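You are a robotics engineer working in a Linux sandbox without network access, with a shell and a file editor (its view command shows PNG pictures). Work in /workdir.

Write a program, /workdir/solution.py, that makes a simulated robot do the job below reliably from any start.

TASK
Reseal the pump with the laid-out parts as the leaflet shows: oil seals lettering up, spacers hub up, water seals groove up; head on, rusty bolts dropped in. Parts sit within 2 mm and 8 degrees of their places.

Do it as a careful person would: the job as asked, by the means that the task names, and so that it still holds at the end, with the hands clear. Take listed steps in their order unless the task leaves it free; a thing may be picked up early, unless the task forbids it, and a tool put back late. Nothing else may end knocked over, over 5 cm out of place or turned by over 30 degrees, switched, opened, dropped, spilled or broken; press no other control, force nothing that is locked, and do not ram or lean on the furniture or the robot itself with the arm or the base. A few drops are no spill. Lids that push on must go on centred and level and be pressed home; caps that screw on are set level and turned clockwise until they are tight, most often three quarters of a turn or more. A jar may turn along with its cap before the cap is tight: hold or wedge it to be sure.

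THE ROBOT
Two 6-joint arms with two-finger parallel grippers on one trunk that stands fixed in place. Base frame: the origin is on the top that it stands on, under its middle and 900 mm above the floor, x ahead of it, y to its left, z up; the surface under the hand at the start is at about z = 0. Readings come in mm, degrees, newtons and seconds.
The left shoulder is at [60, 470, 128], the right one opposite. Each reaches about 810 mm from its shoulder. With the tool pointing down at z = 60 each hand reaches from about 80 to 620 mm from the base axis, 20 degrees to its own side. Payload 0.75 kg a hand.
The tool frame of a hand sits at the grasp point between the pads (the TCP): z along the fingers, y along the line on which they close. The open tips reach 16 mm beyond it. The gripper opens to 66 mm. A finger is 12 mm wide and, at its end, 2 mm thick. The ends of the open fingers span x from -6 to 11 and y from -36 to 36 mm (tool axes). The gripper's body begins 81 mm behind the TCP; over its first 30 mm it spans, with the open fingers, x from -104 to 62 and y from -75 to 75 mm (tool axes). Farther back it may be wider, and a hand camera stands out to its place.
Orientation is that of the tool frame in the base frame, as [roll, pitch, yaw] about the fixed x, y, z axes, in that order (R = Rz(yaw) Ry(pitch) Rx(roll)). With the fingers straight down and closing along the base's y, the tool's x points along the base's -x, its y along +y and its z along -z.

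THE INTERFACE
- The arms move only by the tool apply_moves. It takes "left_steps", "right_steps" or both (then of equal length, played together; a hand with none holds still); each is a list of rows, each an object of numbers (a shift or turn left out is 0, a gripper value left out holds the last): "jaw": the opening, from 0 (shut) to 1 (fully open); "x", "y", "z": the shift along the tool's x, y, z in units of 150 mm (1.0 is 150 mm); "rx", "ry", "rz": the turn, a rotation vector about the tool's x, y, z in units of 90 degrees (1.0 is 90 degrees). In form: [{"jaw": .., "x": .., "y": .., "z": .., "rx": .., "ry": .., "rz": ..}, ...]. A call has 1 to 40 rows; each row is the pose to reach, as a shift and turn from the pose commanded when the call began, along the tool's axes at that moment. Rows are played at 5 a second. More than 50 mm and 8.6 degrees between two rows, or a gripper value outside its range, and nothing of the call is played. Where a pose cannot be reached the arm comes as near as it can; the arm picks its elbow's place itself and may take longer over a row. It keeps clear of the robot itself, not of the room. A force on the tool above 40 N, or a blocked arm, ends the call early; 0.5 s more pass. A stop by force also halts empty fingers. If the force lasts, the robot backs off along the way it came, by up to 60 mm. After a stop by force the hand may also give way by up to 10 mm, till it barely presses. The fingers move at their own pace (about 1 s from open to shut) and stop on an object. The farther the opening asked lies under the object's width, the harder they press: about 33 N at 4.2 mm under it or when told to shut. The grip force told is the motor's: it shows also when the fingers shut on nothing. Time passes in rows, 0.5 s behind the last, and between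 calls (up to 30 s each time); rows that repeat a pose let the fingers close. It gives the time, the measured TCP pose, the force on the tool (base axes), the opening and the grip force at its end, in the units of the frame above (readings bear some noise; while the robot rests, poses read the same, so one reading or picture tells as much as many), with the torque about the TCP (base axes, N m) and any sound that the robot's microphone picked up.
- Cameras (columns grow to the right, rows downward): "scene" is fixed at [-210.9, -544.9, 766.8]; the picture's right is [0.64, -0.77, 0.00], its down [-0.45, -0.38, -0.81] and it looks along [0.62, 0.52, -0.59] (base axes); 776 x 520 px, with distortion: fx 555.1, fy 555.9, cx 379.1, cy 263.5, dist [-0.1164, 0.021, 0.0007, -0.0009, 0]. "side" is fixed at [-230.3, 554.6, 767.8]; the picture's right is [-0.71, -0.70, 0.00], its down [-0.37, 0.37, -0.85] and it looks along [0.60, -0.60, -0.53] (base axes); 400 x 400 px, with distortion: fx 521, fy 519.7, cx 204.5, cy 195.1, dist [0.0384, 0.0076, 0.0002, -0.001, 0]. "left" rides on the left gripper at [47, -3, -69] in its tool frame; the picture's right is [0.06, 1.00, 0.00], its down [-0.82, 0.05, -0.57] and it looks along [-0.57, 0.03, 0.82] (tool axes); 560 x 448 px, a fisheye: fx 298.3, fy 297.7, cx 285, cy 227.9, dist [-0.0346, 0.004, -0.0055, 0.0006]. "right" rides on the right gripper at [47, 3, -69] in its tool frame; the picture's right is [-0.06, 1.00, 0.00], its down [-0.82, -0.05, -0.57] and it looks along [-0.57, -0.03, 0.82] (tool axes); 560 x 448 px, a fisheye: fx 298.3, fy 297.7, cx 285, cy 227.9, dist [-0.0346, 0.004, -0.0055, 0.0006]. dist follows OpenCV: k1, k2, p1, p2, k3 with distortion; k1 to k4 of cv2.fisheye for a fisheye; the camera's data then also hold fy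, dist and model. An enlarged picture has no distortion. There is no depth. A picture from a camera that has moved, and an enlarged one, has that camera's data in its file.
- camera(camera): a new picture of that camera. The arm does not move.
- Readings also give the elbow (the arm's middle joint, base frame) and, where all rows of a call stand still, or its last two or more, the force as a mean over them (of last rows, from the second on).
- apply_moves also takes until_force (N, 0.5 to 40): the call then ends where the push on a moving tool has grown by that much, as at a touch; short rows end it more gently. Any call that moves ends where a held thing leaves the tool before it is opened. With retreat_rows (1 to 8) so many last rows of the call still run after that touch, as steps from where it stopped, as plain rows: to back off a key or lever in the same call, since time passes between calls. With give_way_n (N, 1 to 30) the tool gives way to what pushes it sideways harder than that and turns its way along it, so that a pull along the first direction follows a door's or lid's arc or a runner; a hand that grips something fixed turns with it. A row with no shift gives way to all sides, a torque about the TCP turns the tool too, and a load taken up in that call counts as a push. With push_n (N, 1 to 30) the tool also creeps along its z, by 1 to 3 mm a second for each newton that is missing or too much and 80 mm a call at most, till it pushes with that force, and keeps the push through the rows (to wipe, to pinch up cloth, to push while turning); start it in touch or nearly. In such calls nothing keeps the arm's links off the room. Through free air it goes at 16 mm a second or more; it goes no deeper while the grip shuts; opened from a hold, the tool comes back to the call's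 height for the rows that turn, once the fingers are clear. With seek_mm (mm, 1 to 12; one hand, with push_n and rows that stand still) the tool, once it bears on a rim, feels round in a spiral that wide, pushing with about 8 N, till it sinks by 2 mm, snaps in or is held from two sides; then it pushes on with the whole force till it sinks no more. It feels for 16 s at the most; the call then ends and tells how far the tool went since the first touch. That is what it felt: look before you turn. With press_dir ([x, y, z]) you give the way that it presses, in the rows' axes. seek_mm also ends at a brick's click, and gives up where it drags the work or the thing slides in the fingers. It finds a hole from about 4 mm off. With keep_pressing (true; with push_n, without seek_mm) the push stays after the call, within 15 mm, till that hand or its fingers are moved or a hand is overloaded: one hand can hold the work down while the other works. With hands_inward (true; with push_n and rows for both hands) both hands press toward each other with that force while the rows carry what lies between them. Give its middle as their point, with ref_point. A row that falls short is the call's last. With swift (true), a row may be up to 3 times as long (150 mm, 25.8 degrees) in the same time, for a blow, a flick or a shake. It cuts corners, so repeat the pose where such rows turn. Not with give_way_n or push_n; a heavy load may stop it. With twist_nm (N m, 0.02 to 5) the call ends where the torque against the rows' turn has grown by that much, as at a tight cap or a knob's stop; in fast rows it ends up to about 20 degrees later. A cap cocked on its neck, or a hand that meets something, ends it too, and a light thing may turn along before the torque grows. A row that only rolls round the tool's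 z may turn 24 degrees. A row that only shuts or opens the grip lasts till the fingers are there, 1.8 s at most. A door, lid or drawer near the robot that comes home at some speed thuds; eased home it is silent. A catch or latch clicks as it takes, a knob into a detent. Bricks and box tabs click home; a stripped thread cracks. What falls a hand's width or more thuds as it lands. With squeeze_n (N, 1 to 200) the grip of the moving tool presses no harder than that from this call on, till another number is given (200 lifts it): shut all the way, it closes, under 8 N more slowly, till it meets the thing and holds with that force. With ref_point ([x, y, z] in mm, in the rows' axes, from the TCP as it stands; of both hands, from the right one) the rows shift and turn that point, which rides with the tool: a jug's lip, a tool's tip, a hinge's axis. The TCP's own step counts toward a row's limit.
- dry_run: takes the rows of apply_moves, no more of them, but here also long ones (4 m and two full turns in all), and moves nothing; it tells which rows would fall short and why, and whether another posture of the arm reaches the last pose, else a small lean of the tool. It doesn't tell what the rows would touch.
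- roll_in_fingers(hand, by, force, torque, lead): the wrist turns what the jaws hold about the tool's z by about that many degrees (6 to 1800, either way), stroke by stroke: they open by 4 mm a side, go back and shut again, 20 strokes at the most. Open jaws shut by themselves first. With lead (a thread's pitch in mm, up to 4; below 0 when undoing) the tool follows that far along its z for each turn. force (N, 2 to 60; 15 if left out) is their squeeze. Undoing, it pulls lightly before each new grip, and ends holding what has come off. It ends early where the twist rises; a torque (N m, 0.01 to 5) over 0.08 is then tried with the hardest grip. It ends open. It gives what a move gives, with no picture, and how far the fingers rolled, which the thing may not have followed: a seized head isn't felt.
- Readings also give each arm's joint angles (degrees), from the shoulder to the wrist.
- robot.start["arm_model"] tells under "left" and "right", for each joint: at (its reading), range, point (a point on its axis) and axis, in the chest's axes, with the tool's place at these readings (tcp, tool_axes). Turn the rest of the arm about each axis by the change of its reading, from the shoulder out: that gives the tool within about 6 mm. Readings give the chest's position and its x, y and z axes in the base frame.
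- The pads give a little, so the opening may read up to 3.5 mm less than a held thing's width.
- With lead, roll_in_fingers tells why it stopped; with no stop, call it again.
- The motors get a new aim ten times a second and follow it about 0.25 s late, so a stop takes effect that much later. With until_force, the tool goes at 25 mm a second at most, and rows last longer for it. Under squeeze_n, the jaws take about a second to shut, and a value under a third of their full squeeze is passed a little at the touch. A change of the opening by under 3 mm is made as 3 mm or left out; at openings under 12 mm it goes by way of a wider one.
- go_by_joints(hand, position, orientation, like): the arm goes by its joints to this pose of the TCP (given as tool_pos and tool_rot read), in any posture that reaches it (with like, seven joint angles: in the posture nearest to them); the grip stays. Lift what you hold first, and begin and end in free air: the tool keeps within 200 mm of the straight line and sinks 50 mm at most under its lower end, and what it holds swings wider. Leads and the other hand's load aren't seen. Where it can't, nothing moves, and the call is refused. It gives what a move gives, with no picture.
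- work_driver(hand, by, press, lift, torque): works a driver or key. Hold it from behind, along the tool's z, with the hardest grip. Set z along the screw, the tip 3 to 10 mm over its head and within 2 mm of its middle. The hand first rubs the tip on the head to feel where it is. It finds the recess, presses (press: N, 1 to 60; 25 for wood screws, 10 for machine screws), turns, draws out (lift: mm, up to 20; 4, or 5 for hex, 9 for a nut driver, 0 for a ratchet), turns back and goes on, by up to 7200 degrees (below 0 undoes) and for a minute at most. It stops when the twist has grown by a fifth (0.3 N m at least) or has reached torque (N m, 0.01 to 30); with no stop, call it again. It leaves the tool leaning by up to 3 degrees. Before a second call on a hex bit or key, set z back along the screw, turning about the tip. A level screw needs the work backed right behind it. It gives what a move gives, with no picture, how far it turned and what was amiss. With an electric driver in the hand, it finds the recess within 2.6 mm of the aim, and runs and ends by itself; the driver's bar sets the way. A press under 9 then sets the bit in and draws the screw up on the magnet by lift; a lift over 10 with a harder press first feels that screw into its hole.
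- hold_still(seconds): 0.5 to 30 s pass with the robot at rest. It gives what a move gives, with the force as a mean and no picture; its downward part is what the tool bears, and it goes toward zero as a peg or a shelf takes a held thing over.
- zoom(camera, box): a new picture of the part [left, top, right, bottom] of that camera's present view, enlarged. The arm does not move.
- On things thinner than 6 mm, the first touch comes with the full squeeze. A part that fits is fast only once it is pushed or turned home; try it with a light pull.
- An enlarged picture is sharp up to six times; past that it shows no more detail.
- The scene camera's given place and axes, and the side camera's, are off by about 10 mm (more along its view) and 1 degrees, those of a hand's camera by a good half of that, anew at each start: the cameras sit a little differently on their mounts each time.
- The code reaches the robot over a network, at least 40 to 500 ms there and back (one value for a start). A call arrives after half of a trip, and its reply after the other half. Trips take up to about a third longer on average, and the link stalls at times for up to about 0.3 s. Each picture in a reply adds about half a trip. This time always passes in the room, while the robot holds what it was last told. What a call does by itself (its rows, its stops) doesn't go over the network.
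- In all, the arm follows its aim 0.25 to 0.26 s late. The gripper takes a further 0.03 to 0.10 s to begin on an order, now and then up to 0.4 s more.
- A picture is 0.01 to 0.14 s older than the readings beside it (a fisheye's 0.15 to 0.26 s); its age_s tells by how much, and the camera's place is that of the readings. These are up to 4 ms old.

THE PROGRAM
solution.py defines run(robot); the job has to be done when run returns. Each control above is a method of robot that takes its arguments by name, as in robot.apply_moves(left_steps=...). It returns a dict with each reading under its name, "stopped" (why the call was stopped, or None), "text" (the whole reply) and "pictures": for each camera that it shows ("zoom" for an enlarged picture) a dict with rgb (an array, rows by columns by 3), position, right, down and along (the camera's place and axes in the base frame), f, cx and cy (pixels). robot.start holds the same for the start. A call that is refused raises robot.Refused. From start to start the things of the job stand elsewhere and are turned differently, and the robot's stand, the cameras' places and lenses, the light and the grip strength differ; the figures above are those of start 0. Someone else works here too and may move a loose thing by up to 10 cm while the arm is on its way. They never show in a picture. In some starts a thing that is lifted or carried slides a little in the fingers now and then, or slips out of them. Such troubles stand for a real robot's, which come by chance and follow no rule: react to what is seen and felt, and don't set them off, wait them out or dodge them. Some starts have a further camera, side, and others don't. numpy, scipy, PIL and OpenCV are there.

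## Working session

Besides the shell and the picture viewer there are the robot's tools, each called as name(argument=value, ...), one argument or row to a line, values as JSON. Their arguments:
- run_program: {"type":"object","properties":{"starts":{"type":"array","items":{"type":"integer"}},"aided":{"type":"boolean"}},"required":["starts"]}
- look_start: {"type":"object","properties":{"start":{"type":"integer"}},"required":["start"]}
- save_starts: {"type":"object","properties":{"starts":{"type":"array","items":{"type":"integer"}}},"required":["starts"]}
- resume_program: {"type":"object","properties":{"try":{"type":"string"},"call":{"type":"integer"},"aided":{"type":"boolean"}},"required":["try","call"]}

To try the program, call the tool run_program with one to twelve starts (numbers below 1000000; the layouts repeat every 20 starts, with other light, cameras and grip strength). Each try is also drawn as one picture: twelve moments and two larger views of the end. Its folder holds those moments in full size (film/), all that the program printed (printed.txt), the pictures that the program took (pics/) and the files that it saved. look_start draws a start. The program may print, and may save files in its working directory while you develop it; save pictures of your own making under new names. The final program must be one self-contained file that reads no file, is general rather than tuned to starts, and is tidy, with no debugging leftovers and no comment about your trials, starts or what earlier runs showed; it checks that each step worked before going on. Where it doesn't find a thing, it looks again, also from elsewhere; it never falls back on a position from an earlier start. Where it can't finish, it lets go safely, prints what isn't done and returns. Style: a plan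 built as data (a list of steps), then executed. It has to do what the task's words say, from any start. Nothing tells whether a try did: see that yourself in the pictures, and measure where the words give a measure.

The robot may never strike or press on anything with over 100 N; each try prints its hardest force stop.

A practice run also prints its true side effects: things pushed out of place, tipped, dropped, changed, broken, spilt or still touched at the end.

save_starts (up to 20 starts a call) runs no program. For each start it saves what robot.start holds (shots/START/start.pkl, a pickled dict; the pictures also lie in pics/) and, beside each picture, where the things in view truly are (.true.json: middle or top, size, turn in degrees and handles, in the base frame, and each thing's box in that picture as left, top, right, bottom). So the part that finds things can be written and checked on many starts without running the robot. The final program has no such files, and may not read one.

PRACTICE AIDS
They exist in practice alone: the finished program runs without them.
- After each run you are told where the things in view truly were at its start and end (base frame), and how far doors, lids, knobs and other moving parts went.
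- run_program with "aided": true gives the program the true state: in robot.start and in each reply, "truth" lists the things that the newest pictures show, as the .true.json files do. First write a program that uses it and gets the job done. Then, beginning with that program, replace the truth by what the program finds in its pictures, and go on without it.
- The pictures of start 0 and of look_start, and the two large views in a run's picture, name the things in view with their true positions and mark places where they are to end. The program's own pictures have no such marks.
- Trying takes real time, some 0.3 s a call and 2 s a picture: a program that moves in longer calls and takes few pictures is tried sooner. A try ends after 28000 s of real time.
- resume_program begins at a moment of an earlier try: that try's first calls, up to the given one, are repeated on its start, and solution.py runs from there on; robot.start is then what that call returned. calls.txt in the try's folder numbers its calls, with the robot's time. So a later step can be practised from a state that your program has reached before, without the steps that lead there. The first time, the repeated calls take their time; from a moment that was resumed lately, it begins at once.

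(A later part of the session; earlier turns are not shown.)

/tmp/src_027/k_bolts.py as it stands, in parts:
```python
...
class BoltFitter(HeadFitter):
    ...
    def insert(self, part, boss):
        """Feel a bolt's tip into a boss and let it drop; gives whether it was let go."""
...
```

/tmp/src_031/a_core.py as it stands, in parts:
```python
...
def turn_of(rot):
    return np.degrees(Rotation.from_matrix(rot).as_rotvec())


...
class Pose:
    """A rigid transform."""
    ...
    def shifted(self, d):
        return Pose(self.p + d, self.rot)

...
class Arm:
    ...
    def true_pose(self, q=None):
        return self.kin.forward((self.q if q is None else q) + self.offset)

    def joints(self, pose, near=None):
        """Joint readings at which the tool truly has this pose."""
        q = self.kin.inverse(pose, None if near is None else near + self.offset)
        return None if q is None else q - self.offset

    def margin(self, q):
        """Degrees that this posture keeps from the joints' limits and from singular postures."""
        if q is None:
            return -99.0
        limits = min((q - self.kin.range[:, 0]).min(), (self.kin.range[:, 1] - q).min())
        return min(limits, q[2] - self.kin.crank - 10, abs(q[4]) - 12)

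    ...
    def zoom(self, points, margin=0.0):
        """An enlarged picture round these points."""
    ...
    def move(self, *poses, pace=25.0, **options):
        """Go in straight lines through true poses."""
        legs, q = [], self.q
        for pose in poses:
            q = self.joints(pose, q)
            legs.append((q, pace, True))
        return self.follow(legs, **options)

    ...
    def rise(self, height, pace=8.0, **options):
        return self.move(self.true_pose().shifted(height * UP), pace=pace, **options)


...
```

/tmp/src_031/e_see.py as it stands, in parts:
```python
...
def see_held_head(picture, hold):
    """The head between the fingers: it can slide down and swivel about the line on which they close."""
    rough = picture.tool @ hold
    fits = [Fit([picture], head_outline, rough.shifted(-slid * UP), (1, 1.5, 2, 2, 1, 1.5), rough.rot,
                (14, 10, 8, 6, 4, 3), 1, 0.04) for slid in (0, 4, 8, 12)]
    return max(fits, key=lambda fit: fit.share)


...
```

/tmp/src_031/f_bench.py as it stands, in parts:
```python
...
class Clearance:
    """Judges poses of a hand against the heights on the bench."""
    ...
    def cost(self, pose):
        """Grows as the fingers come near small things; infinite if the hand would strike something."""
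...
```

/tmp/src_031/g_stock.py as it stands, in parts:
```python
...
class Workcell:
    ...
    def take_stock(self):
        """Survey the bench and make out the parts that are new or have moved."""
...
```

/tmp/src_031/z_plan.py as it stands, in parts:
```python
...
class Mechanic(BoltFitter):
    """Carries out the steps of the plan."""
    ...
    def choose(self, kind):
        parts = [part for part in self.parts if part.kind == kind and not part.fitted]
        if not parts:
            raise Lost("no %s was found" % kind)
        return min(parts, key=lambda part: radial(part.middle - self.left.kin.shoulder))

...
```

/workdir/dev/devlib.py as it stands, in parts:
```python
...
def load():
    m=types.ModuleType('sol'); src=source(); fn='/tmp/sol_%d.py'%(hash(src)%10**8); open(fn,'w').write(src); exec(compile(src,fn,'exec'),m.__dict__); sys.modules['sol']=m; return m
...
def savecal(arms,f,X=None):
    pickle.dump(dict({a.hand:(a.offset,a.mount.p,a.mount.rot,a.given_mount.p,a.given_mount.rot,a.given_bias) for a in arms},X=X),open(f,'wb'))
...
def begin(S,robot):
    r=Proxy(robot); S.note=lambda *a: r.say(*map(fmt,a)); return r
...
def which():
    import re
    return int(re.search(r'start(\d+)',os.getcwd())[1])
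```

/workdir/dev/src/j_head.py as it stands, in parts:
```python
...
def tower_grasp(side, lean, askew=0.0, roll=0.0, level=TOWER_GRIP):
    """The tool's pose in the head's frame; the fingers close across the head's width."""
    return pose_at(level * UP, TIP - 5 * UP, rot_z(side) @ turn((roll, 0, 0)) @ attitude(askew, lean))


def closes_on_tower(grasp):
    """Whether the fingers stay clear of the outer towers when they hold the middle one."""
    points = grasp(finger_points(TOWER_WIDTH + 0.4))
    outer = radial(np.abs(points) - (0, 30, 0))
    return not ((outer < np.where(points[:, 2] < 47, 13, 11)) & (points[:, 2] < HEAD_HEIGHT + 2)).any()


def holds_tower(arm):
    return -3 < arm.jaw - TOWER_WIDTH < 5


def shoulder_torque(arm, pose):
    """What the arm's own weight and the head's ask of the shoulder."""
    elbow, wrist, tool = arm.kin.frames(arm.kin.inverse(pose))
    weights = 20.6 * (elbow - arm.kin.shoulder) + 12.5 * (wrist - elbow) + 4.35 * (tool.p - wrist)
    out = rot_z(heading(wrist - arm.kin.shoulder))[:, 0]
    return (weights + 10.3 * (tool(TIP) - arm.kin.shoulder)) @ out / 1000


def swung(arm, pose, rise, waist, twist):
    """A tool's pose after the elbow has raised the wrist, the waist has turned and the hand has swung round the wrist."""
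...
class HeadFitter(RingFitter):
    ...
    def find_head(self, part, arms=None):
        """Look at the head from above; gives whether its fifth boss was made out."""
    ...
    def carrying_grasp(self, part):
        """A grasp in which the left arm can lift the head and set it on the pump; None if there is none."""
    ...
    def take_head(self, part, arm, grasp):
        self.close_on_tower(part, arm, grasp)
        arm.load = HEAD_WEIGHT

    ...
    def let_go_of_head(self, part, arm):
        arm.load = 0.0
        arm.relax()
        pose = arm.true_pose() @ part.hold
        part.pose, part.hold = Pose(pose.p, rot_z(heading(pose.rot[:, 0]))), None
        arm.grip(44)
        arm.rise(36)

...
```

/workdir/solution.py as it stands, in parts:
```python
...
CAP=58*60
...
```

```bash
cd /workdir; cp -r dev/src /tmp/src_032; cat > dev/exp12.py <<'E'
import sys; sys.path.insert(0,'/workdir/dev')
from devlib import *
import traceback
S=load()
from sol import *
note=lambda *a: S.note(*a)
def measure(w,part,arm,hold0,tag):
    p=arm.zoom((arm.true_pose()@part.hold)(HOLES+BOSS_HEIGHT*UP),14)
    fit=see_held_head(p,part.hold); hold=p.tool.inv()@fit.pose
    d=hold0.inv()@hold
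    note('M',tag,'t %.1f'%arm.reading['time'],d.p,turn_of(d.rot),'share %.2f'%fit.share,'w',arm.jaw,'gf',arm.reading[arm.hand+'_gripper_force'],'tip',hold.inv()(TIP))
    if fit.share>0.4: part.hold=hold
    return hold
def trial(w,part,arm,grasp,tag,far):
    note('TRIAL',tag,arm.hand,arm.joints(part.pose@grasp))
    w.take_head(part,arm,grasp); level=part.pose.p[2]; there=arm.true_pose()
    h0=measure(w,part,arm,part.hold,'0')
    if far: arm.move(swung(arm,arm.true_pose(),27,0,0),pace=5,rest=2)
    else: arm.rise(32,4)
    if holds_tower(arm):
        measure(w,part,arm,h0,'1')
        arm.note(arm.robot.hold_still(seconds=10))
        if holds_tower(arm): measure(w,part,arm,h0,'2')
    if not holds_tower(arm): note('DROPPED',tag)
    else:
        goal=part.pose@part.hold.inv()
        goal=Pose(goal.p,there.rot)
        arm.move(goal.shifted(-3*UP),pace=4,rest=2)
    pose=part.pose
    w.let_go_of_head(part,arm); part.pose=pose
    w.find_head(part)
def pick(w,part,level,lean,far):
    c=Clearance(w.bench,42,part); best=[]
    for side,askew,arm in product((-90,90),(0,),w.arms if far else [w.left]):
        g=tower_grasp(side,lean,askew,0,level); pose=part.pose@g; q=arm.joints(pose)
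        if not closes_on_tower(g) or c.cost(pose)>0 or arm.margin(q)<3 or q[ELBOW]<40: continue
        best.append((shoulder_torque(arm,pose),arm,g))
    return min(best,key=lambda b:b[0])[1:] if best else None
def run(robot):
    t0=time.time(); r=begin(S,robot); r.deadline=t0+30*60; w=S.Mechanic(r)
    try:
        w.take_stock(); savecal(w.arms,'cal.pkl'); part=w.choose('head'); w.find_head(part)
        if which() in (54,34,42,36):
            for level,lean in ((42,-12),(39,-40),(42,-26),(36,-40),(39,-26),(42,-40),(39,-12),(44,-12),(36,-26),(33,-50),(39,-50)):
                o=pick(w,part,level,lean,True)
                if o: trial(w,part,*o,('far',level,lean),True)
        for _ in range(3):
            if w.carrying_grasp(part): break
            w.hop(part); w.find_head(part)
        for level,lean in ((39,-5),(42,-5),(36,-5),(32.5,-5),(44.5,-5),(39,-20),(36,-20),(42,-20),(39,-35),(36,-35),(39,10),(33,-45),(39,-5),(42,-5)):
            o=pick(w,part,level,lean,False)
            if o: trial(w,part,*o,('near',level,lean),False)
    except TimeUp: note('TIME CAP')
    except Exception: note(traceback.format_exc())
    print('calls',r.n)
E
cp dev/exp12.py solution.py; python -c "
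import sys; sys.path.insert(0,'dev')
from devlib import *
S=load()
for level in (33,36,39,42,44): print(level,[l for l in range(-60,20,5) if S.closes_on_tower(S.tower_grasp(90,l,0,0,level))])
import solution"
```

```text
33 [-60, -55, -50, -45, -40, -35, -30, -25, -20, -15, -10, -5, 0, 5, 10, 15]
36 [-60, -55, -50, -45, -40, -35, -30, -25, -20, -15, -10, -5, 0, 5, 10, 15]
39 [-60, -55, -50, -45, -40, -35, -30, -25, -20, -15, -10, -5, 0, 5, 10, 15]
42 [-60, -55, -50, -45, -40, -35, -30, -25, -20, -15, -10, -5, 0, 5, 10, 15]
44 [-60, -55, -50, -45, -40, -35, -30, -25, -20, -15, -10, -5, 0, 5, 10, 15]
```

run_program(
  starts=[54,41,34,42,36,56,35,28,50,23,58,49],
)

```text
start 54: the program ran to its end; ended at 444 s after 205 calls; force stops 0; side effects: none; picture: runs/032_start54/film.png
truly, at the start (base frame, mm): oil seal middle [411.0, 182.0, 2.0], turned 56.0 degrees; oil seal middle [261.0, -119.0, 2.0], turned -174.0 degrees; oil seal middle [375.0, 43.0, 2.0], turned 27.0 degrees; clean brass spacer middle [533.0, -103.0, 4.0], turned 34.0 degrees; clean brass spacer middle [414.0, 129.0, 4.0], turned 133.0 degrees; scuffed brass spacer middle [561.0, -17.0, 4.0], turned -92.0 degrees; water seal middle [275.0, -162.0, 3.0], turned -40.0 degrees; water seal middle [223.0, -29.0, 3.0], turned 101.0 degrees; water seal middle [533.0, 112.0, 3.0], turned -82.0 degrees; brass pump head middle [543.0, 186.0, 24.0], turned -174.0 degrees; rusty bolt middle [510.0, 36.0, 4.0], turned 25.0 degrees; rusty bolt middle [480.0, 107.0, 4.0], turned 17.0 degrees; rusty bolt middle [271.0, 123.0, 4.0], turned 179.0 degrees; rusty bolt middle [227.0, 120.0, 4.0], turned -96.0 degrees; rusty bolt middle [217.0, 47.0, 4.0], turned -66.0 degrees; middle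 pump plunger middle [390.0, 310.0, 91.0], slid to 3.5 (shut -4.0, open 4.0)
truly, at the end (base frame, mm): oil seal middle [411.0, 182.0, 2.0], turned 56.0 degrees; oil seal middle [261.0, -119.0, 2.0], turned -174.0 degrees; oil seal middle [375.0, 43.0, 2.0], turned 27.0 degrees; clean brass spacer middle [533.0, -103.0, 4.0], turned 34.0 degrees; clean brass spacer middle [414.0, 129.0, 4.0], turned 133.0 degrees; scuffed brass spacer middle [561.0, -17.0, 4.0], turned -92.0 degrees; water seal middle [275.0, -162.0, 3.0], turned -40.0 degrees; water seal middle [223.0, -29.0, 3.0], turned 101.0 degrees; brass pump head middle [596.0, 136.0, 34.0], turned -176.0 degrees; rusty bolt middle [510.0, 36.0, 4.0], turned 25.0 degrees; rusty bolt middle [480.0, 107.0, 4.0], turned 17.0 degrees; rusty bolt middle [271.0, 123.0, 4.0], turned 179.0 degrees; rusty bolt middle [227.0, 120.0, 4.0], turned -96.0 degrees; rusty bolt middle [217.0, 47.0, 4.0], turned -66.0 degrees; valve plug middle [564.0, 135.0, 57.0], turned -176.0 degrees; valve plug middle [594.0, 137.0, 60.0], turned -176.0 degrees
truly, parts that move: middle pump plunger slides from -4 (shut) to 4 (open) mm: 3.5 at the start, 3.5 to 3.5 on the way, 3.5 at the end; left pump plunger slides from -4 (shut) to 4 (open) mm: -0 at the start, -0 to -0 on the way, -0 at the end; torn carton flap turns from 0 (shut) to 120 (open) degrees: -0 at the start, -0 to -0 on the way, -0 at the end; right pump plunger slides from -4 (shut) to 4 (open) mm: -3.5 at the start, -3.5 to -3.5 on the way, -3.5 at the end
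calls 205

start 41: the program ran to its end; ended at 169 s after 74 calls; force stops 0; side effects: none; picture: runs/032_start41/film.png
truly, at the start (base frame, mm): oil seal middle [324.0, -214.0, 2.0], turned -2.0 degrees; oil seal middle [276.0, -209.0, 2.0], turned 106.0 degrees; oil seal middle [318.0, -80.0, 4.0], turned 34.0 degrees; clean brass spacer middle [543.0, -61.0, 4.0], turned -45.0 degrees; clean brass spacer middle [452.0, 40.0, 4.0], turned 134.0 degrees; scuffed brass spacer middle [463.0, -279.0, 4.0], turned 82.0 degrees; water seal middle [217.0, 67.0, 3.0], turned -147.0 degrees; water seal middle [390.0, -218.0, 3.0], turned 125.0 degrees; water seal middle [365.0, 61.0, 3.0], turned -22.0 degrees; brass pump head middle [561.0, 75.0, 24.0], turned 42.0 degrees; rusty bolt middle [475.0, -30.0, 4.0], turned 13.0 degrees; rusty bolt middle [322.0, 21.0, 4.0], turned -4.0 degrees; rusty bolt middle [285.0, -20.0, 4.0], turned -172.0 degrees; rusty bolt middle [227.0, 15.0, 4.0], turned -86.0 degrees; rusty bolt middle [319.0, -133.0, 4.0], turned -80.0 degrees; right pump plunger middle [390.0, 180.0, 84.0], slid to -3.5 (shut -4.0, open 4.0)
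truly, at the end (base frame, mm): oil seal middle [324.0, -214.0, 2.0], turned -2.0 degrees; oil seal middle [276.0, -209.0, 2.0], turned 106.0 degrees; oil seal middle [318.0, -80.0, 4.0], turned 34.0 degrees; clean brass spacer middle [543.0, -61.0, 4.0], turned -45.0 degrees; clean brass spacer middle [452.0, 40.0, 4.0], turned 134.0 degrees; scuffed brass spacer middle [463.0, -279.0, 4.0], turned 82.0 degrees; water seal middle [217.0, 67.0, 3.0], turned -147.0 degrees; water seal middle [390.0, -218.0, 3.0], turned 125.0 degrees; water seal middle [365.0, 61.0, 3.0], turned -22.0 degrees; brass pump head middle [561.0, 75.0, 24.0], turned 42.0 degrees; rusty bolt middle [475.0, -30.0, 4.0], turned 13.0 degrees; rusty bolt middle [322.0, 21.0, 4.0], turned -4.0 degrees; rusty bolt middle [285.0, -20.0, 4.0], turned -172.0 degrees; rusty bolt middle [227.0, 15.0, 4.0], turned -86.0 degrees; rusty bolt middle [319.0, -133.0, 4.0], turned -80.0 degrees; valve plug middle [561.0, 75.0, 51.0], turned 42.0 degrees
truly, parts that move: right pump plunger slides from -4 (shut) to 4 (open) mm: -3.5 at the start, -3.5 to -3.5 on the way, -3.5 at the end; torn carton flap turns from 0 (shut) to 120 (open) degrees: -0 at the start, -0 to -0 on the way, -0 at the end; middle pump plunger slides from -4 (shut) to 4 (open) mm: 3.5 at the start, 3.5 to 3.5 on the way, 3.5 at the end
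calls 74

start 34: the program ran to its end; ended at 622 s after 267 calls; force stops 4, the hardest at 40 N; side effects: none; picture: runs/032_start34/film.png
truly, at the start (base frame, mm): oil seal middle [411.0, 182.0, 2.0], turned 56.0 degrees; oil seal middle [261.0, -119.0, 2.0], turned -174.0 degrees; oil seal middle [375.0, 43.0, 2.0], turned 27.0 degrees; clean brass spacer middle [533.0, -103.0, 4.0], turned 34.0 degrees; clean brass spacer middle [414.0, 129.0, 4.0], turned 133.0 degrees; scuffed brass spacer middle [561.0, -17.0, 4.0], turned -92.0 degrees; water seal middle [275.0, -162.0, 3.0], turned -40.0 degrees; water seal middle [223.0, -29.0, 3.0], turned 101.0 degrees; water seal middle [533.0, 112.0, 3.0], turned -82.0 degrees; brass pump head middle [543.0, 186.0, 24.0], turned -174.0 degrees; rusty bolt middle [510.0, 36.0, 4.0], turned 25.0 degrees; rusty bolt middle [480.0, 107.0, 4.0], turned 17.0 degrees; rusty bolt middle [271.0, 123.0, 4.0], turned 179.0 degrees; rusty bolt middle [227.0, 120.0, 4.0], turned -96.0 degrees; rusty bolt middle [217.0, 47.0, 4.0], turned -66.0 degrees; middle pump plunger middle [390.0, 310.0, 91.0], slid to 3.5 (shut -4.0, open 4.0)
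truly, at the end (base frame, mm): oil seal middle [411.0, 182.0, 2.0], turned 56.0 degrees; oil seal middle [261.0, -119.0, 2.0], turned -174.0 degrees; oil seal middle [375.0, 43.0, 2.0], turned 27.0 degrees; clean brass spacer middle [533.0, -103.0, 4.0], turned 34.0 degrees; clean brass spacer middle [414.0, 129.0, 4.0], turned 133.0 degrees; scuffed brass spacer middle [561.0, -17.0, 4.0], turned -92.0 degrees; water seal middle [275.0, -162.0, 3.0], turned -40.0 degrees; water seal middle [162.0, 32.0, 2.0], turned 95.0 degrees; water seal middle [533.0, 112.0, 3.0], turned -82.0 degrees; brass pump head middle [166.0, 91.0, 26.0], turned -113.0 degrees; rusty bolt middle [510.0, 36.0, 4.0], turned 25.0 degrees; rusty bolt middle [480.0, 107.0, 4.0], turned 17.0 degrees; rusty bolt middle [271.0, 123.0, 4.0], turned 179.0 degrees; rusty bolt middle [227.0, 120.0, 4.0], turned -96.0 degrees; rusty bolt middle [217.0, 47.0, 4.0], turned -66.0 degrees; valve plug middle [178.0, 120.0, 52.0], turned -113.0 degrees
truly, parts that move: middle pump plunger slides from -4 (shut) to 4 (open) mm: 3.5 at the start, 3.5 to 3.5 on the way, 3.5 at the end; left pump plunger slides from -4 (shut) to 4 (open) mm: -0 at the start, -0 to -0 on the way, -0 at the end; torn carton flap turns from 0 (shut) to 120 (open) degrees: -0 at the start, -0 to -0 on the way, -0 at the end; right pump plunger slides from -4 (shut) to 4 (open) mm: -3.5 at the start, -3.5 to -3.5 on the way, -3.5 at the end; pump hand wheel turns from 0 (shut) to 360 (open) degrees: 0 at the start, 0 to 0 on the way, 0 at the end
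calls 267

start 42: the program ran to its end; ended at 1035 s after 435 calls; force stops 5, the hardest at 40 N; side effects: none; picture: runs/032_start42/film.png
truly, at the start (base frame, mm): oil seal middle [329.0, -233.0, 2.0], turned -99.0 degrees; oil seal middle [224.0, -145.0, 2.0], turned 34.0 degrees; oil seal middle [358.0, -76.0, 4.0], turned 111.0 degrees; clean brass spacer middle [393.0, -234.0, 4.0], turned -95.0 degrees; clean brass spacer middle [407.0, 60.0, 4.0], turned 178.0 degrees; scuffed brass spacer middle [296.0, -141.0, 4.0], turned 29.0 degrees; water seal middle [226.0, -193.0, 3.0], turned 178.0 degrees; water seal middle [457.0, 82.0, 3.0], turned -98.0 degrees; water seal middle [363.0, 59.0, 3.0], turned -125.0 degrees; brass pump head middle [544.0, -20.0, 24.0], turned -31.0 degrees; rusty bolt middle [405.0, -74.0, 4.0], turned 22.0 degrees; rusty bolt middle [426.0, -1.0, 4.0], turned -31.0 degrees; rusty bolt middle [286.0, 24.0, 4.0], turned 158.0 degrees; rusty bolt middle [230.0, 16.0, 4.0], turned -96.0 degrees; rusty bolt middle [221.0, -60.0, 4.0], turned -89.0 degrees; right pump plunger middle [390.0, 180.0, 84.0], slid to -3.5 (shut -4.0, open 4.0)
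truly, at the end (base frame, mm): oil seal middle [329.0, -233.0, 2.0], turned -99.0 degrees; oil seal middle [224.0, -145.0, 2.0], turned 34.0 degrees; oil seal middle [358.0, -76.0, 4.0], turned 111.0 degrees; clean brass spacer middle [393.0, -234.0, 4.0], turned -95.0 degrees; clean brass spacer middle [407.0, 60.0, 4.0], turned 178.0 degrees; scuffed brass spacer middle [296.0, -141.0, 4.0], turned 29.0 degrees; water seal middle [226.0, -193.0, 3.0], turned 178.0 degrees; water seal middle [457.0, 82.0, 3.0], turned -98.0 degrees; water seal middle [363.0, 59.0, 3.0], turned -125.0 degrees; brass pump head middle [188.0, 56.0, 24.0], turned 84.0 degrees; rusty bolt middle [405.0, -74.0, 4.0], turned 22.0 degrees; rusty bolt middle [426.0, -1.0, 4.0], turned -31.0 degrees; rusty bolt middle [286.0, 24.0, 4.0], turned 158.0 degrees; rusty bolt middle [230.0, 16.0, 4.0], turned -96.0 degrees; rusty bolt middle [221.0, -60.0, 4.0], turned -89.0 degrees; valve plug middle [188.0, 56.0, 51.0], turned 84.0 degrees
truly, parts that move: right pump plunger slides from -4 (shut) to 4 (open) mm: -3.5 at the start, -3.5 to -3.5 on the way, -3.5 at the end; pump hand wheel turns from 0 (shut) to 360 (open) degrees: 0 at the start, 0 to 0 on the way, 0 at the end; torn carton flap turns from 0 (shut) to 120 (open) degrees: -0 at the start, -0 to -0 on the way, -0 at the end; left pump plunger slides from -4 (shut) to 4 (open) mm: -0 at the start, -0 to -0 on the way, -0 at the end; middle pump plunger slides from -4 (shut) to 4 (open) mm: 3.5 at the start, 3.5 to 3.5 on the way, 3.5 at the end
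calls 435

start 36: the program ran to its end; ended at 158 s after 75 calls; force stops 0; side effects: none; picture: runs/032_start36/film.png
truly, at the start (base frame, mm): oil seal middle [437.0, -51.0, 2.0], turned -37.0 degrees; oil seal middle [513.0, 76.0, 2.0], turned -78.0 degrees; oil seal middle [217.0, -161.0, 2.0], turned -88.0 degrees; clean brass spacer middle [424.0, 70.0, 4.0], turned 20.0 degrees; clean brass spacer middle [342.0, -73.0, 6.0], turned 33.0 degrees; scuffed brass spacer middle [333.0, -248.0, 4.0], turned -93.0 degrees; water seal middle [474.0, 89.0, 3.0], turned -177.0 degrees; water seal middle [268.0, -159.0, 3.0], turned -65.0 degrees; water seal middle [369.0, 80.0, 3.0], turned -98.0 degrees; brass pump head middle [567.0, -40.0, 24.0], turned 170.0 degrees; rusty bolt middle [435.0, -15.0, 4.0], turned 1.0 degrees; rusty bolt middle [368.0, 11.0, 4.0], turned 4.0 degrees; rusty bolt middle [305.0, 19.0, 4.0], turned -178.0 degrees; rusty bolt middle [240.0, 20.0, 4.0], turned -75.0 degrees; rusty bolt middle [221.0, -52.0, 4.0], turned -94.0 degrees; middle pump plunger middle [390.0, 210.0, 91.0], slid to 3.5 (shut -4.0, open 4.0)
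truly, at the end (base frame, mm): oil seal middle [437.0, -51.0, 2.0], turned -37.0 degrees; oil seal middle [513.0, 76.0, 2.0], turned -78.0 degrees; oil seal middle [217.0, -161.0, 2.0], turned -88.0 degrees; clean brass spacer middle [424.0, 70.0, 4.0], turned 20.0 degrees; clean brass spacer middle [342.0, -73.0, 6.0], turned 33.0 degrees; scuffed brass spacer middle [333.0, -248.0, 4.0], turned -93.0 degrees; water seal middle [474.0, 89.0, 3.0], turned -177.0 degrees; water seal middle [268.0, -159.0, 3.0], turned -65.0 degrees; water seal middle [369.0, 80.0, 3.0], turned -98.0 degrees; brass pump head middle [566.0, -41.0, 24.0], turned 170.0 degrees; rusty bolt middle [435.0, -15.0, 4.0], turned 1.0 degrees; rusty bolt middle [368.0, 11.0, 4.0], turned 4.0 degrees; rusty bolt middle [305.0, 19.0, 4.0], turned -178.0 degrees; rusty bolt middle [240.0, 20.0, 4.0], turned -75.0 degrees; rusty bolt middle [221.0, -52.0, 4.0], turned -94.0 degrees; valve plug middle [566.0, -41.0, 51.0], turned 170.0 degrees
truly, parts that move: middle pump plunger slides from -4 (shut) to 4 (open) mm: 3.5 at the start, 3.5 to 3.5 on the way, 3.5 at the end; pump hand wheel turns from 0 (shut) to 360 (open) degrees: 0 at the start, 0 to 0 on the way, 0 at the end; torn carton flap turns from 0 (shut) to 120 (open) degrees: -0 at the start, -0 to -0 on the way, -0 at the end; left pump plunger slides from -4 (shut) to 4 (open) mm: -0 at the start, -0 to -0 on the way, -0 at the end; right pump plunger slides from -4 (shut) to 4 (open) mm: -3.5 at the start, -3.5 to -3.5 on the way, -3.5 at the end
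calls 75

start 56: the program ran to its end; ended at 201 s after 88 calls; force stops 0; side effects: none; picture: runs/032_start56/film.png
truly, at the start (base frame, mm): oil seal middle [437.0, -51.0, 2.0], turned -37.0 degrees; oil seal middle [513.0, 76.0, 2.0], turned -78.0 degrees; oil seal middle [217.0, -161.0, 2.0], turned -88.0 degrees; clean brass spacer middle [424.0, 70.0, 4.0], turned 20.0 degrees; clean brass spacer middle [342.0, -73.0, 6.0], turned 33.0 degrees; scuffed brass spacer middle [333.0, -248.0, 4.0], turned -93.0 degrees; water seal middle [474.0, 89.0, 3.0], turned -177.0 degrees; water seal middle [268.0, -159.0, 3.0], turned -65.0 degrees; water seal middle [369.0, 80.0, 3.0], turned -98.0 degrees; brass pump head middle [567.0, -40.0, 24.0], turned 170.0 degrees; rusty bolt middle [435.0, -15.0, 4.0], turned 1.0 degrees; rusty bolt middle [368.0, 11.0, 4.0], turned 4.0 degrees; rusty bolt middle [305.0, 19.0, 4.0], turned -178.0 degrees; rusty bolt middle [240.0, 20.0, 4.0], turned -75.0 degrees; rusty bolt middle [221.0, -52.0, 4.0], turned -94.0 degrees; right pump plunger middle [390.0, 180.0, 84.0], slid to -3.5 (shut -4.0, open 4.0)
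truly, at the end (base frame, mm): oil seal middle [437.0, -51.0, 2.0], turned -37.0 degrees; oil seal middle [513.0, 76.0, 2.0], turned -78.0 degrees; oil seal middle [217.0, -161.0, 2.0], turned -88.0 degrees; clean brass spacer middle [424.0, 70.0, 4.0], turned 20.0 degrees; clean brass spacer middle [342.0, -73.0, 6.0], turned 33.0 degrees; scuffed brass spacer middle [333.0, -248.0, 4.0], turned -93.0 degrees; water seal middle [474.0, 89.0, 3.0], turned -177.0 degrees; water seal middle [268.0, -159.0, 3.0], turned -65.0 degrees; water seal middle [369.0, 80.0, 3.0], turned -98.0 degrees; brass pump head middle [545.0, -14.0, 24.0], turned 169.0 degrees; rusty bolt middle [435.0, -15.0, 4.0], turned 1.0 degrees; rusty bolt middle [368.0, 11.0, 4.0], turned 4.0 degrees; rusty bolt middle [305.0, 19.0, 4.0], turned -178.0 degrees; rusty bolt middle [240.0, 20.0, 4.0], turned -75.0 degrees; rusty bolt middle [221.0, -52.0, 4.0], turned -94.0 degrees; hex key middle [280.0, 85.0, 3.0], turned -10.0 degrees
truly, parts that move: right pump plunger slides from -4 (shut) to 4 (open) mm: -3.5 at the start, -3.5 to -3.5 on the way, -3.5 at the end; torn carton flap turns from 0 (shut) to 120 (open) degrees: -0 at the start, -0 to -0 on the way, -0 at the end; left pump plunger slides from -4 (shut) to 4 (open) mm: -0 at the start, -0 to -0 on the way, -0 at the end; middle pump plunger slides from -4 (shut) to 4 (open) mm: 3.5 at the start, 3.5 to 3.5 on the way, 3.5 at the end
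calls 88

start 35: the program ran to its end; ended at 718 s after 330 calls; force stops 0; side effects: none; picture: runs/032_start35/film.png
truly, at the start (base frame, mm): oil seal middle [223.0, -113.0, 2.0], turned -62.0 degrees; oil seal middle [395.0, 8.0, 2.0], turned -83.0 degrees; oil seal middle [523.0, -62.0, 2.0], turned 7.0 degrees; clean brass spacer middle [288.0, -80.0, 6.0], turned -49.0 degrees; clean brass spacer middle [245.0, -161.0, 4.0], turned 160.0 degrees; scuffed brass spacer middle [388.0, 69.0, 4.0], turned -89.0 degrees; water seal middle [347.0, -79.0, 4.0], turned 169.0 degrees; water seal middle [539.0, 78.0, 3.0], turned 138.0 degrees; water seal middle [479.0, 94.0, 3.0], turned 81.0 degrees; brass pump head middle [534.0, 11.0, 24.0], turned -4.0 degrees; rusty bolt middle [396.0, -32.0, 4.0], turned 5.0 degrees; rusty bolt middle [310.0, 20.0, 4.0], turned -3.0 degrees; rusty bolt middle [276.0, -22.0, 4.0], turned -178.0 degrees; rusty bolt middle [260.0, 22.0, 4.0], turned -87.0 degrees; rusty bolt middle [212.0, 4.0, 4.0], turned -97.0 degrees; right pump plunger middle [390.0, 180.0, 84.0], slid to -3.5 (shut -4.0, open 4.0)
truly, at the end (base frame, mm): oil seal middle [223.0, -113.0, 2.0], turned -62.0 degrees; oil seal middle [395.0, 8.0, 2.0], turned -83.0 degrees; oil seal middle [523.0, -62.0, 2.0], turned 7.0 degrees; clean brass spacer middle [288.0, -80.0, 6.0], turned -49.0 degrees; clean brass spacer middle [245.0, -161.0, 4.0], turned 160.0 degrees; scuffed brass spacer middle [388.0, 69.0, 4.0], turned -89.0 degrees; water seal middle [347.0, -79.0, 4.0], turned 169.0 degrees; water seal middle [539.0, 78.0, 3.0], turned 138.0 degrees; water seal middle [479.0, 94.0, 3.0], turned 81.0 degrees; brass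 pump head middle [198.0, 55.0, 26.0], turned 74.0 degrees; rusty bolt middle [396.0, -32.0, 4.0], turned 5.0 degrees; rusty bolt middle [310.0, 20.0, 4.0], turned -3.0 degrees; rusty bolt middle [276.0, -22.0, 4.0], turned -178.0 degrees; rusty bolt middle [260.0, 22.0, 4.0], turned -87.0 degrees; rusty bolt middle [224.0, 2.0, 4.0], turned 173.0 degrees; valve plug middle [195.0, 55.0, 53.0], turned 74.0 degrees
truly, parts that move: right pump plunger slides from -4 (shut) to 4 (open) mm: -3.5 at the start, -3.5 to -3.5 on the way, -3.5 at the end; torn carton flap turns from 0 (shut) to 120 (open) degrees: -0 at the start, -0 to -0 on the way, -0 at the end; pump hand wheel turns from 0 (shut) to 360 (open) degrees: 0 at the start, 0 to 0 on the way, 0 at the end; left pump plunger slides from -4 (shut) to 4 (open) mm: -0 at the start, -0 to -0 on the way, -0 at the end; middle pump plunger slides from -4 (shut) to 4 (open) mm: 3.5 at the start, 3.5 to 3.5 on the way, 3.5 at the end
calls 330

start 28: the program ran to its end; ended at 701 s after 324 calls; force stops 1, the hardest at 40 N; side effects: none; picture: runs/032_start28/film.png
truly, at the start (base frame, mm): oil seal middle [471.0, 186.0, 2.0], turned 75.0 degrees; oil seal middle [554.0, 6.0, 2.0], turned -28.0 degrees; oil seal middle [399.0, -120.0, 2.0], turned -103.0 degrees; clean brass spacer middle [268.0, 127.0, 4.0], turned -87.0 degrees; clean brass spacer middle [401.0, 112.0, 4.0], turned 98.0 degrees; scuffed brass spacer middle [561.0, 195.0, 4.0], turned -43.0 degrees; water seal middle [311.0, -42.0, 3.0], turned -63.0 degrees; water seal middle [264.0, 55.0, 3.0], turned -101.0 degrees; water seal middle [344.0, -104.0, 3.0], turned 137.0 degrees; brass pump head middle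 [509.0, 113.0, 24.0], turned 2.0 degrees; rusty bolt middle [494.0, 25.0, 4.0], turned 12.0 degrees; rusty bolt middle [329.0, 116.0, 4.0], turned -2.0 degrees; rusty bolt middle [270.0, 90.0, 4.0], turned 180.0 degrees; rusty bolt middle [219.0, 115.0, 4.0], turned -93.0 degrees; rusty bolt middle [222.0, 24.0, 4.0], turned -100.0 degrees; press ram middle [550.0, -410.0, 208.0], slid to -0.0 (shut 0.0, open 50.0)
truly, at the end (base frame, mm): oil seal middle [471.0, 186.0, 2.0], turned 75.0 degrees; oil seal middle [554.0, 6.0, 2.0], turned -28.0 degrees; oil seal middle [399.0, -120.0, 2.0], turned -103.0 degrees; clean brass spacer middle [268.0, 127.0, 4.0], turned -87.0 degrees; clean brass spacer middle [401.0, 112.0, 4.0], turned 98.0 degrees; scuffed brass spacer middle [561.0, 195.0, 4.0], turned -43.0 degrees; water seal middle [311.0, -42.0, 3.0], turned -63.0 degrees; water seal middle [264.0, 55.0, 3.0], turned -101.0 degrees; water seal middle [344.0, -104.0, 3.0], turned 137.0 degrees; brass pump head middle [150.0, 55.0, 24.0], turned 85.0 degrees; rusty bolt middle [494.0, 25.0, 4.0], turned 12.0 degrees; rusty bolt middle [329.0, 116.0, 4.0], turned -2.0 degrees; rusty bolt middle [270.0, 90.0, 4.0], turned 180.0 degrees; rusty bolt middle [219.0, 115.0, 4.0], turned -93.0 degrees; rusty bolt middle [222.0, 24.0, 4.0], turned -100.0 degrees; valve plug middle [148.0, 25.0, 51.0], turned 85.0 degrees
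truly, parts that move: press ram slides from 0 (shut) to 50 (open) mm: -0 at the start, -0 to -0 on the way, -0 at the end; torn carton flap turns from 0 (shut) to 120 (open) degrees: -0 at the start, -0 to -0 on the way, -0 at the end; left pump plunger slides from -4 (shut) to 4 (open) mm: -0 at the start, -0 to -0 on the way, -0 at the end; right pump plunger slides from -4 (shut) to 4 (open) mm: -3.5 at the start, -3.5 to -3.5 on the way, -3.5 at the end; middle pump plunger slides from -4 (shut) to 4 (open) mm: 3.5 at the start, 3.5 to 3.5 on the way, 3.5 at the end
calls 324

start 50: the program ran to its end; ended at 671 s after 273 calls; force stops 3, the hardest at 40 N; side effects: none; picture: runs/032_start50/film.png
truly, at the start (base frame, mm): oil seal middle [329.0, -211.0, 2.0], turned -171.0 degrees; oil seal middle [478.0, 38.0, 2.0], turned 149.0 degrees; oil seal middle [273.0, -170.0, 2.0], turned 35.0 degrees; clean brass spacer middle [427.0, -85.0, 4.0], turned 97.0 degrees; clean brass spacer middle [329.0, -3.0, 4.0], turned 83.0 degrees; scuffed brass spacer middle [416.0, -9.0, 4.0], turned -29.0 degrees; water seal middle [216.0, 33.0, 3.0], turned -169.0 degrees; water seal middle [237.0, -273.0, 3.0], turned -116.0 degrees; water seal middle [387.0, -261.0, 3.0], turned 116.0 degrees; brass pump head middle [527.0, -82.0, 24.0], turned -2.0 degrees; rusty bolt middle [389.0, -128.0, 4.0], turned -8.0 degrees; rusty bolt middle [375.0, 39.0, 4.0], turned -2.0 degrees; rusty bolt middle [280.0, -48.0, 4.0], turned 178.0 degrees; rusty bolt middle [222.0, -35.0, 4.0], turned -93.0 degrees; rusty bolt middle [221.0, -144.0, 4.0], turned -75.0 degrees; right pump plunger middle [390.0, 130.0, 84.0], slid to -3.5 (shut -4.0,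 open 4.0)
truly, at the end (base frame, mm): oil seal middle [329.0, -211.0, 2.0], turned -171.0 degrees; oil seal middle [478.0, 38.0, 2.0], turned 149.0 degrees; oil seal middle [273.0, -170.0, 2.0], turned 35.0 degrees; clean brass spacer middle [427.0, -85.0, 4.0], turned 97.0 degrees; clean brass spacer middle [329.0, -3.0, 4.0], turned 83.0 degrees; scuffed brass spacer middle [416.0, -9.0, 4.0], turned -29.0 degrees; water seal middle [216.0, 33.0, 3.0], turned -169.0 degrees; water seal middle [237.0, -273.0, 3.0], turned -116.0 degrees; water seal middle [387.0, -261.0, 3.0], turned 116.0 degrees; brass pump head middle [144.0, 5.0, 24.0], turned -56.0 degrees; rusty bolt middle [389.0, -128.0, 4.0], turned -8.0 degrees; rusty bolt middle [375.0, 39.0, 4.0], turned -2.0 degrees; rusty bolt middle [280.0, -48.0, 4.0], turned 178.0 degrees; rusty bolt middle [222.0, -35.0, 4.0], turned -93.0 degrees; rusty bolt middle [221.0, -144.0, 4.0], turned -75.0 degrees; valve plug middle [161.0, -19.0, 51.0], turned -56.0 degrees
truly, parts that move: right pump plunger slides from -4 (shut) to 4 (open) mm: -3.5 at the start, -3.5 to -3.5 on the way, -3.5 at the end; torn carton flap turns from 0 (shut) to 120 (open) degrees: -0 at the start, -0 to -0 on the way, -0 at the end; left pump plunger slides from -4 (shut) to 4 (open) mm: -0 at the start, -0 to -0 on the way, -0 at the end; middle pump plunger slides from -4 (shut) to 4 (open) mm: 3.5 at the start, 3.5 to 3.5 on the way, 3.5 at the end
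calls 273

start 23: the program ran to its end; ended at 740 s after 328 calls; force stops 9, the hardest at 41 N; side effects: none; picture: runs/032_start23/film.png
truly, at the start (base frame, mm): oil seal middle [325.0, -45.0, 3.0], turned 65.0 degrees; oil seal middle [214.0, 89.0, 2.0], turned -62.0 degrees; oil seal middle [220.0, -160.0, 2.0], turned 7.0 degrees; clean brass spacer middle [456.0, -284.0, 4.0], turned -76.0 degrees; clean brass spacer middle [538.0, -102.0, 4.0], turned 89.0 degrees; scuffed brass spacer middle [292.0, -221.0, 4.0], turned -155.0 degrees; water seal middle [464.0, -224.0, 3.0], turned 48.0 degrees; water seal middle [287.0, -157.0, 3.0], turned -109.0 degrees; water seal middle [377.0, 61.0, 3.0], turned 144.0 degrees; brass pump head middle [482.0, 50.0, 24.0], turned 30.0 degrees; rusty bolt middle [410.0, -44.0, 4.0], turned 8.0 degrees; rusty bolt middle [374.0, 16.0, 4.0], turned -17.0 degrees; rusty bolt middle [281.0, -3.0, 4.0], turned 165.0 degrees; rusty bolt middle [219.0, 20.0, 4.0], turned -90.0 degrees; rusty bolt middle [211.0, -37.0, 4.0], turned -93.0 degrees; right pump plunger middle [390.0, 180.0, 84.0], slid to -3.5 (shut -4.0, open 4.0)
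truly, at the end (base frame, mm): oil seal middle [325.0, -45.0, 3.0], turned 65.0 degrees; oil seal middle [214.0, 89.0, 2.0], turned -62.0 degrees; oil seal middle [220.0, -160.0, 2.0], turned 7.0 degrees; clean brass spacer middle [456.0, -284.0, 4.0], turned -76.0 degrees; clean brass spacer middle [538.0, -102.0, 4.0], turned 89.0 degrees; scuffed brass spacer middle [292.0, -221.0, 4.0], turned -155.0 degrees; water seal middle [464.0, -224.0, 3.0], turned 48.0 degrees; water seal middle [287.0, -157.0, 3.0], turned -109.0 degrees; water seal middle [377.0, 61.0, 3.0], turned 144.0 degrees; brass pump head middle [174.0, -11.0, 24.0], turned 84.0 degrees; rusty bolt middle [410.0, -44.0, 4.0], turned 8.0 degrees; rusty bolt middle [374.0, 16.0, 4.0], turned -17.0 degrees; rusty bolt middle [281.0, -3.0, 4.0], turned 165.0 degrees; rusty bolt middle [219.0, 20.0, 4.0], turned -90.0 degrees; rusty bolt middle [211.0, -37.0, 4.0], turned -93.0 degrees; valve plug middle [174.0, -11.0, 51.0], turned 84.0 degrees
truly, parts that move: right pump plunger slides from -4 (shut) to 4 (open) mm: -3.5 at the start, -3.5 to -3.5 on the way, -3.5 at the end; torn carton flap turns from 0 (shut) to 120 (open) degrees: -0 at the start, -0 to -0 on the way, -0 at the end; pump hand wheel turns from 0 (shut) to 360 (open) degrees: 0 at the start, 0 to 0 on the way, 0 at the end; left pump plunger slides from -4 (shut) to 4 (open) mm: -0 at the start, -0 to -0 on the way, -0 at the end; middle pump plunger slides from -4 (shut) to 4 (open) mm: 3.5 at the start, 3.5 to 3.5 on the way, 3.5 at the end
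calls 328

start 58: the program ran to its end; ended at 790 s after 312 calls; force stops 0; side effects: none; picture: runs/032_start58/film.png
truly, at the start (base frame, mm): oil seal middle [218.0, -76.0, 2.0], turned -92.0 degrees; oil seal middle [457.0, 3.0, 3.0], turned 43.0 degrees; oil seal middle [442.0, -188.0, 2.0], turned -38.0 degrees; clean brass spacer middle [373.0, -234.0, 4.0], turned -27.0 degrees; clean brass spacer middle [297.0, -120.0, 4.0], turned 35.0 degrees; scuffed brass spacer middle [345.0, 116.0, 4.0], turned 7.0 degrees; water seal middle [441.0, 143.0, 3.0], turned 172.0 degrees; water seal middle [284.0, 14.0, 3.0], turned 81.0 degrees; water seal middle [557.0, 0.0, 3.0], turned -168.0 degrees; brass pump head middle [569.0, 146.0, 24.0], turned -1.0 degrees; rusty bolt middle [422.0, 66.0, 4.0], turned -7.0 degrees; rusty bolt middle [347.0, 70.0, 4.0], turned -23.0 degrees; rusty bolt middle [289.0, 63.0, 4.0], turned 165.0 degrees; rusty bolt middle [210.0, 62.0, 4.0], turned -89.0 degrees; rusty bolt middle [216.0, 6.0, 4.0], turned -71.0 degrees; middle pump plunger middle [390.0, 260.0, 91.0], slid to 3.5 (shut -4.0, open 4.0)
truly, at the end (base frame, mm): oil seal middle [218.0, -76.0, 2.0], turned -92.0 degrees; oil seal middle [457.0, 3.0, 3.0], turned 43.0 degrees; oil seal middle [442.0, -188.0, 2.0], turned -38.0 degrees; clean brass spacer middle [373.0, -234.0, 4.0], turned -27.0 degrees; clean brass spacer middle [297.0, -120.0, 4.0], turned 35.0 degrees; scuffed brass spacer middle [345.0, 116.0, 4.0], turned 7.0 degrees; water seal middle [441.0, 143.0, 3.0], turned 172.0 degrees; water seal middle [284.0, 14.0, 3.0], turned 81.0 degrees; water seal middle [557.0, 0.0, 3.0], turned -168.0 degrees; brass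 pump head middle [177.0, 72.0, 24.0], turned 78.0 degrees; rusty bolt middle [422.0, 66.0, 4.0], turned -7.0 degrees; rusty bolt middle [347.0, 70.0, 4.0], turned -23.0 degrees; rusty bolt middle [289.0, 63.0, 4.0], turned 165.0 degrees; rusty bolt middle [211.0, 62.0, 4.0], turned -160.0 degrees; rusty bolt middle [216.0, 6.0, 4.0], turned -71.0 degrees; valve plug middle [177.0, 72.0, 51.0], turned 78.0 degrees
truly, parts that move: middle pump plunger slides from -4 (shut) to 4 (open) mm: 3.5 at the start, 3.5 to 3.5 on the way, 3.5 at the end; left pump plunger slides from -4 (shut) to 4 (open) mm: -0 at the start, -0 to -0 on the way, -0 at the end; torn carton flap turns from 0 (shut) to 120 (open) degrees: -0 at the start, -0 to -0 on the way, -0 at the end; right pump plunger slides from -4 (shut) to 4 (open) mm: -3.5 at the start, -3.5 to -3.5 on the way, -3.5 at the end
calls 312

start 49: the program ran to its end; ended at 745 s after 319 calls; force stops 3, the hardest at 40 N; side effects: none; picture: runs/032_start49/film.png
truly, at the start (base frame, mm): oil seal middle [460.0, 74.0, 2.0], turned 117.0 degrees; oil seal middle [445.0, 28.0, 2.0], turned 37.0 degrees; oil seal middle [384.0, 26.0, 2.0], turned 160.0 degrees; clean brass spacer middle [387.0, 73.0, 4.0], turned -37.0 degrees; clean brass spacer middle [246.0, -146.0, 4.0], turned 136.0 degrees; scuffed brass spacer middle [337.0, -196.0, 4.0], turned 27.0 degrees; water seal middle [281.0, 93.0, 3.0], turned -146.0 degrees; water seal middle [497.0, -225.0, 3.0], turned 56.0 degrees; water seal middle [237.0, -213.0, 3.0], turned -12.0 degrees; brass pump head middle [561.0, 59.0, 24.0], turned -170.0 degrees; rusty bolt middle [407.0, -44.0, 4.0], turned -24.0 degrees; rusty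 bolt middle [330.0, 11.0, 4.0], turned 20.0 degrees; rusty bolt middle [274.0, 2.0, 4.0], turned -175.0 degrees; rusty bolt middle [213.0, 11.0, 4.0], turned -94.0 degrees; rusty bolt middle [223.0, -56.0, 4.0], turned -92.0 degrees; left pump plunger middle [390.0, 240.0, 87.0], slid to -0.0 (shut -4.0, open 4.0)
truly, at the end (base frame, mm): oil seal middle [460.0, 74.0, 2.0], turned 117.0 degrees; oil seal middle [445.0, 28.0, 2.0], turned 37.0 degrees; oil seal middle [384.0, 26.0, 2.0], turned 160.0 degrees; clean brass spacer middle [387.0, 73.0, 4.0], turned -37.0 degrees; clean brass spacer middle [246.0, -146.0, 4.0], turned 136.0 degrees; scuffed brass spacer middle [337.0, -196.0, 4.0], turned 27.0 degrees; water seal middle [281.0, 93.0, 3.0], turned -146.0 degrees; water seal middle [497.0, -225.0, 3.0], turned 56.0 degrees; water seal middle [237.0, -213.0, 3.0], turned -12.0 degrees; brass pump head middle [162.0, 3.0, 24.0], turned -107.0 degrees; rusty bolt middle [407.0, -44.0, 4.0], turned -24.0 degrees; rusty bolt middle [330.0, 11.0, 4.0], turned 20.0 degrees; rusty bolt middle [274.0, 2.0, 4.0], turned -175.0 degrees; rusty bolt middle [213.0, 11.0, 4.0], turned -94.0 degrees; rusty bolt middle [223.0, -56.0, 4.0], turned -92.0 degrees; valve plug middle [162.0, 3.0, 51.0], turned -107.0 degrees
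truly, parts that move: left pump plunger slides from -4 (shut) to 4 (open) mm: -0 at the start, -0 to -0 on the way, -0 at the end; pump hand wheel turns from 0 (shut) to 360 (open) degrees: 0 at the start, 0 to 0 on the way, 0 at the end; torn carton flap turns from 0 (shut) to 120 (open) degrees: -0 at the start, -0 to -0 on the way, -0 at the end; middle pump plunger slides from -4 (shut) to 4 (open) mm: 3.5 at the start, 3.5 to 3.5 on the way, 3.5 at the end; right pump plunger slides from -4 (shut) to 4 (open) mm: -3.5 at the start, -3.5 to -3.5 on the way, -3.5 at the end
calls 319
```

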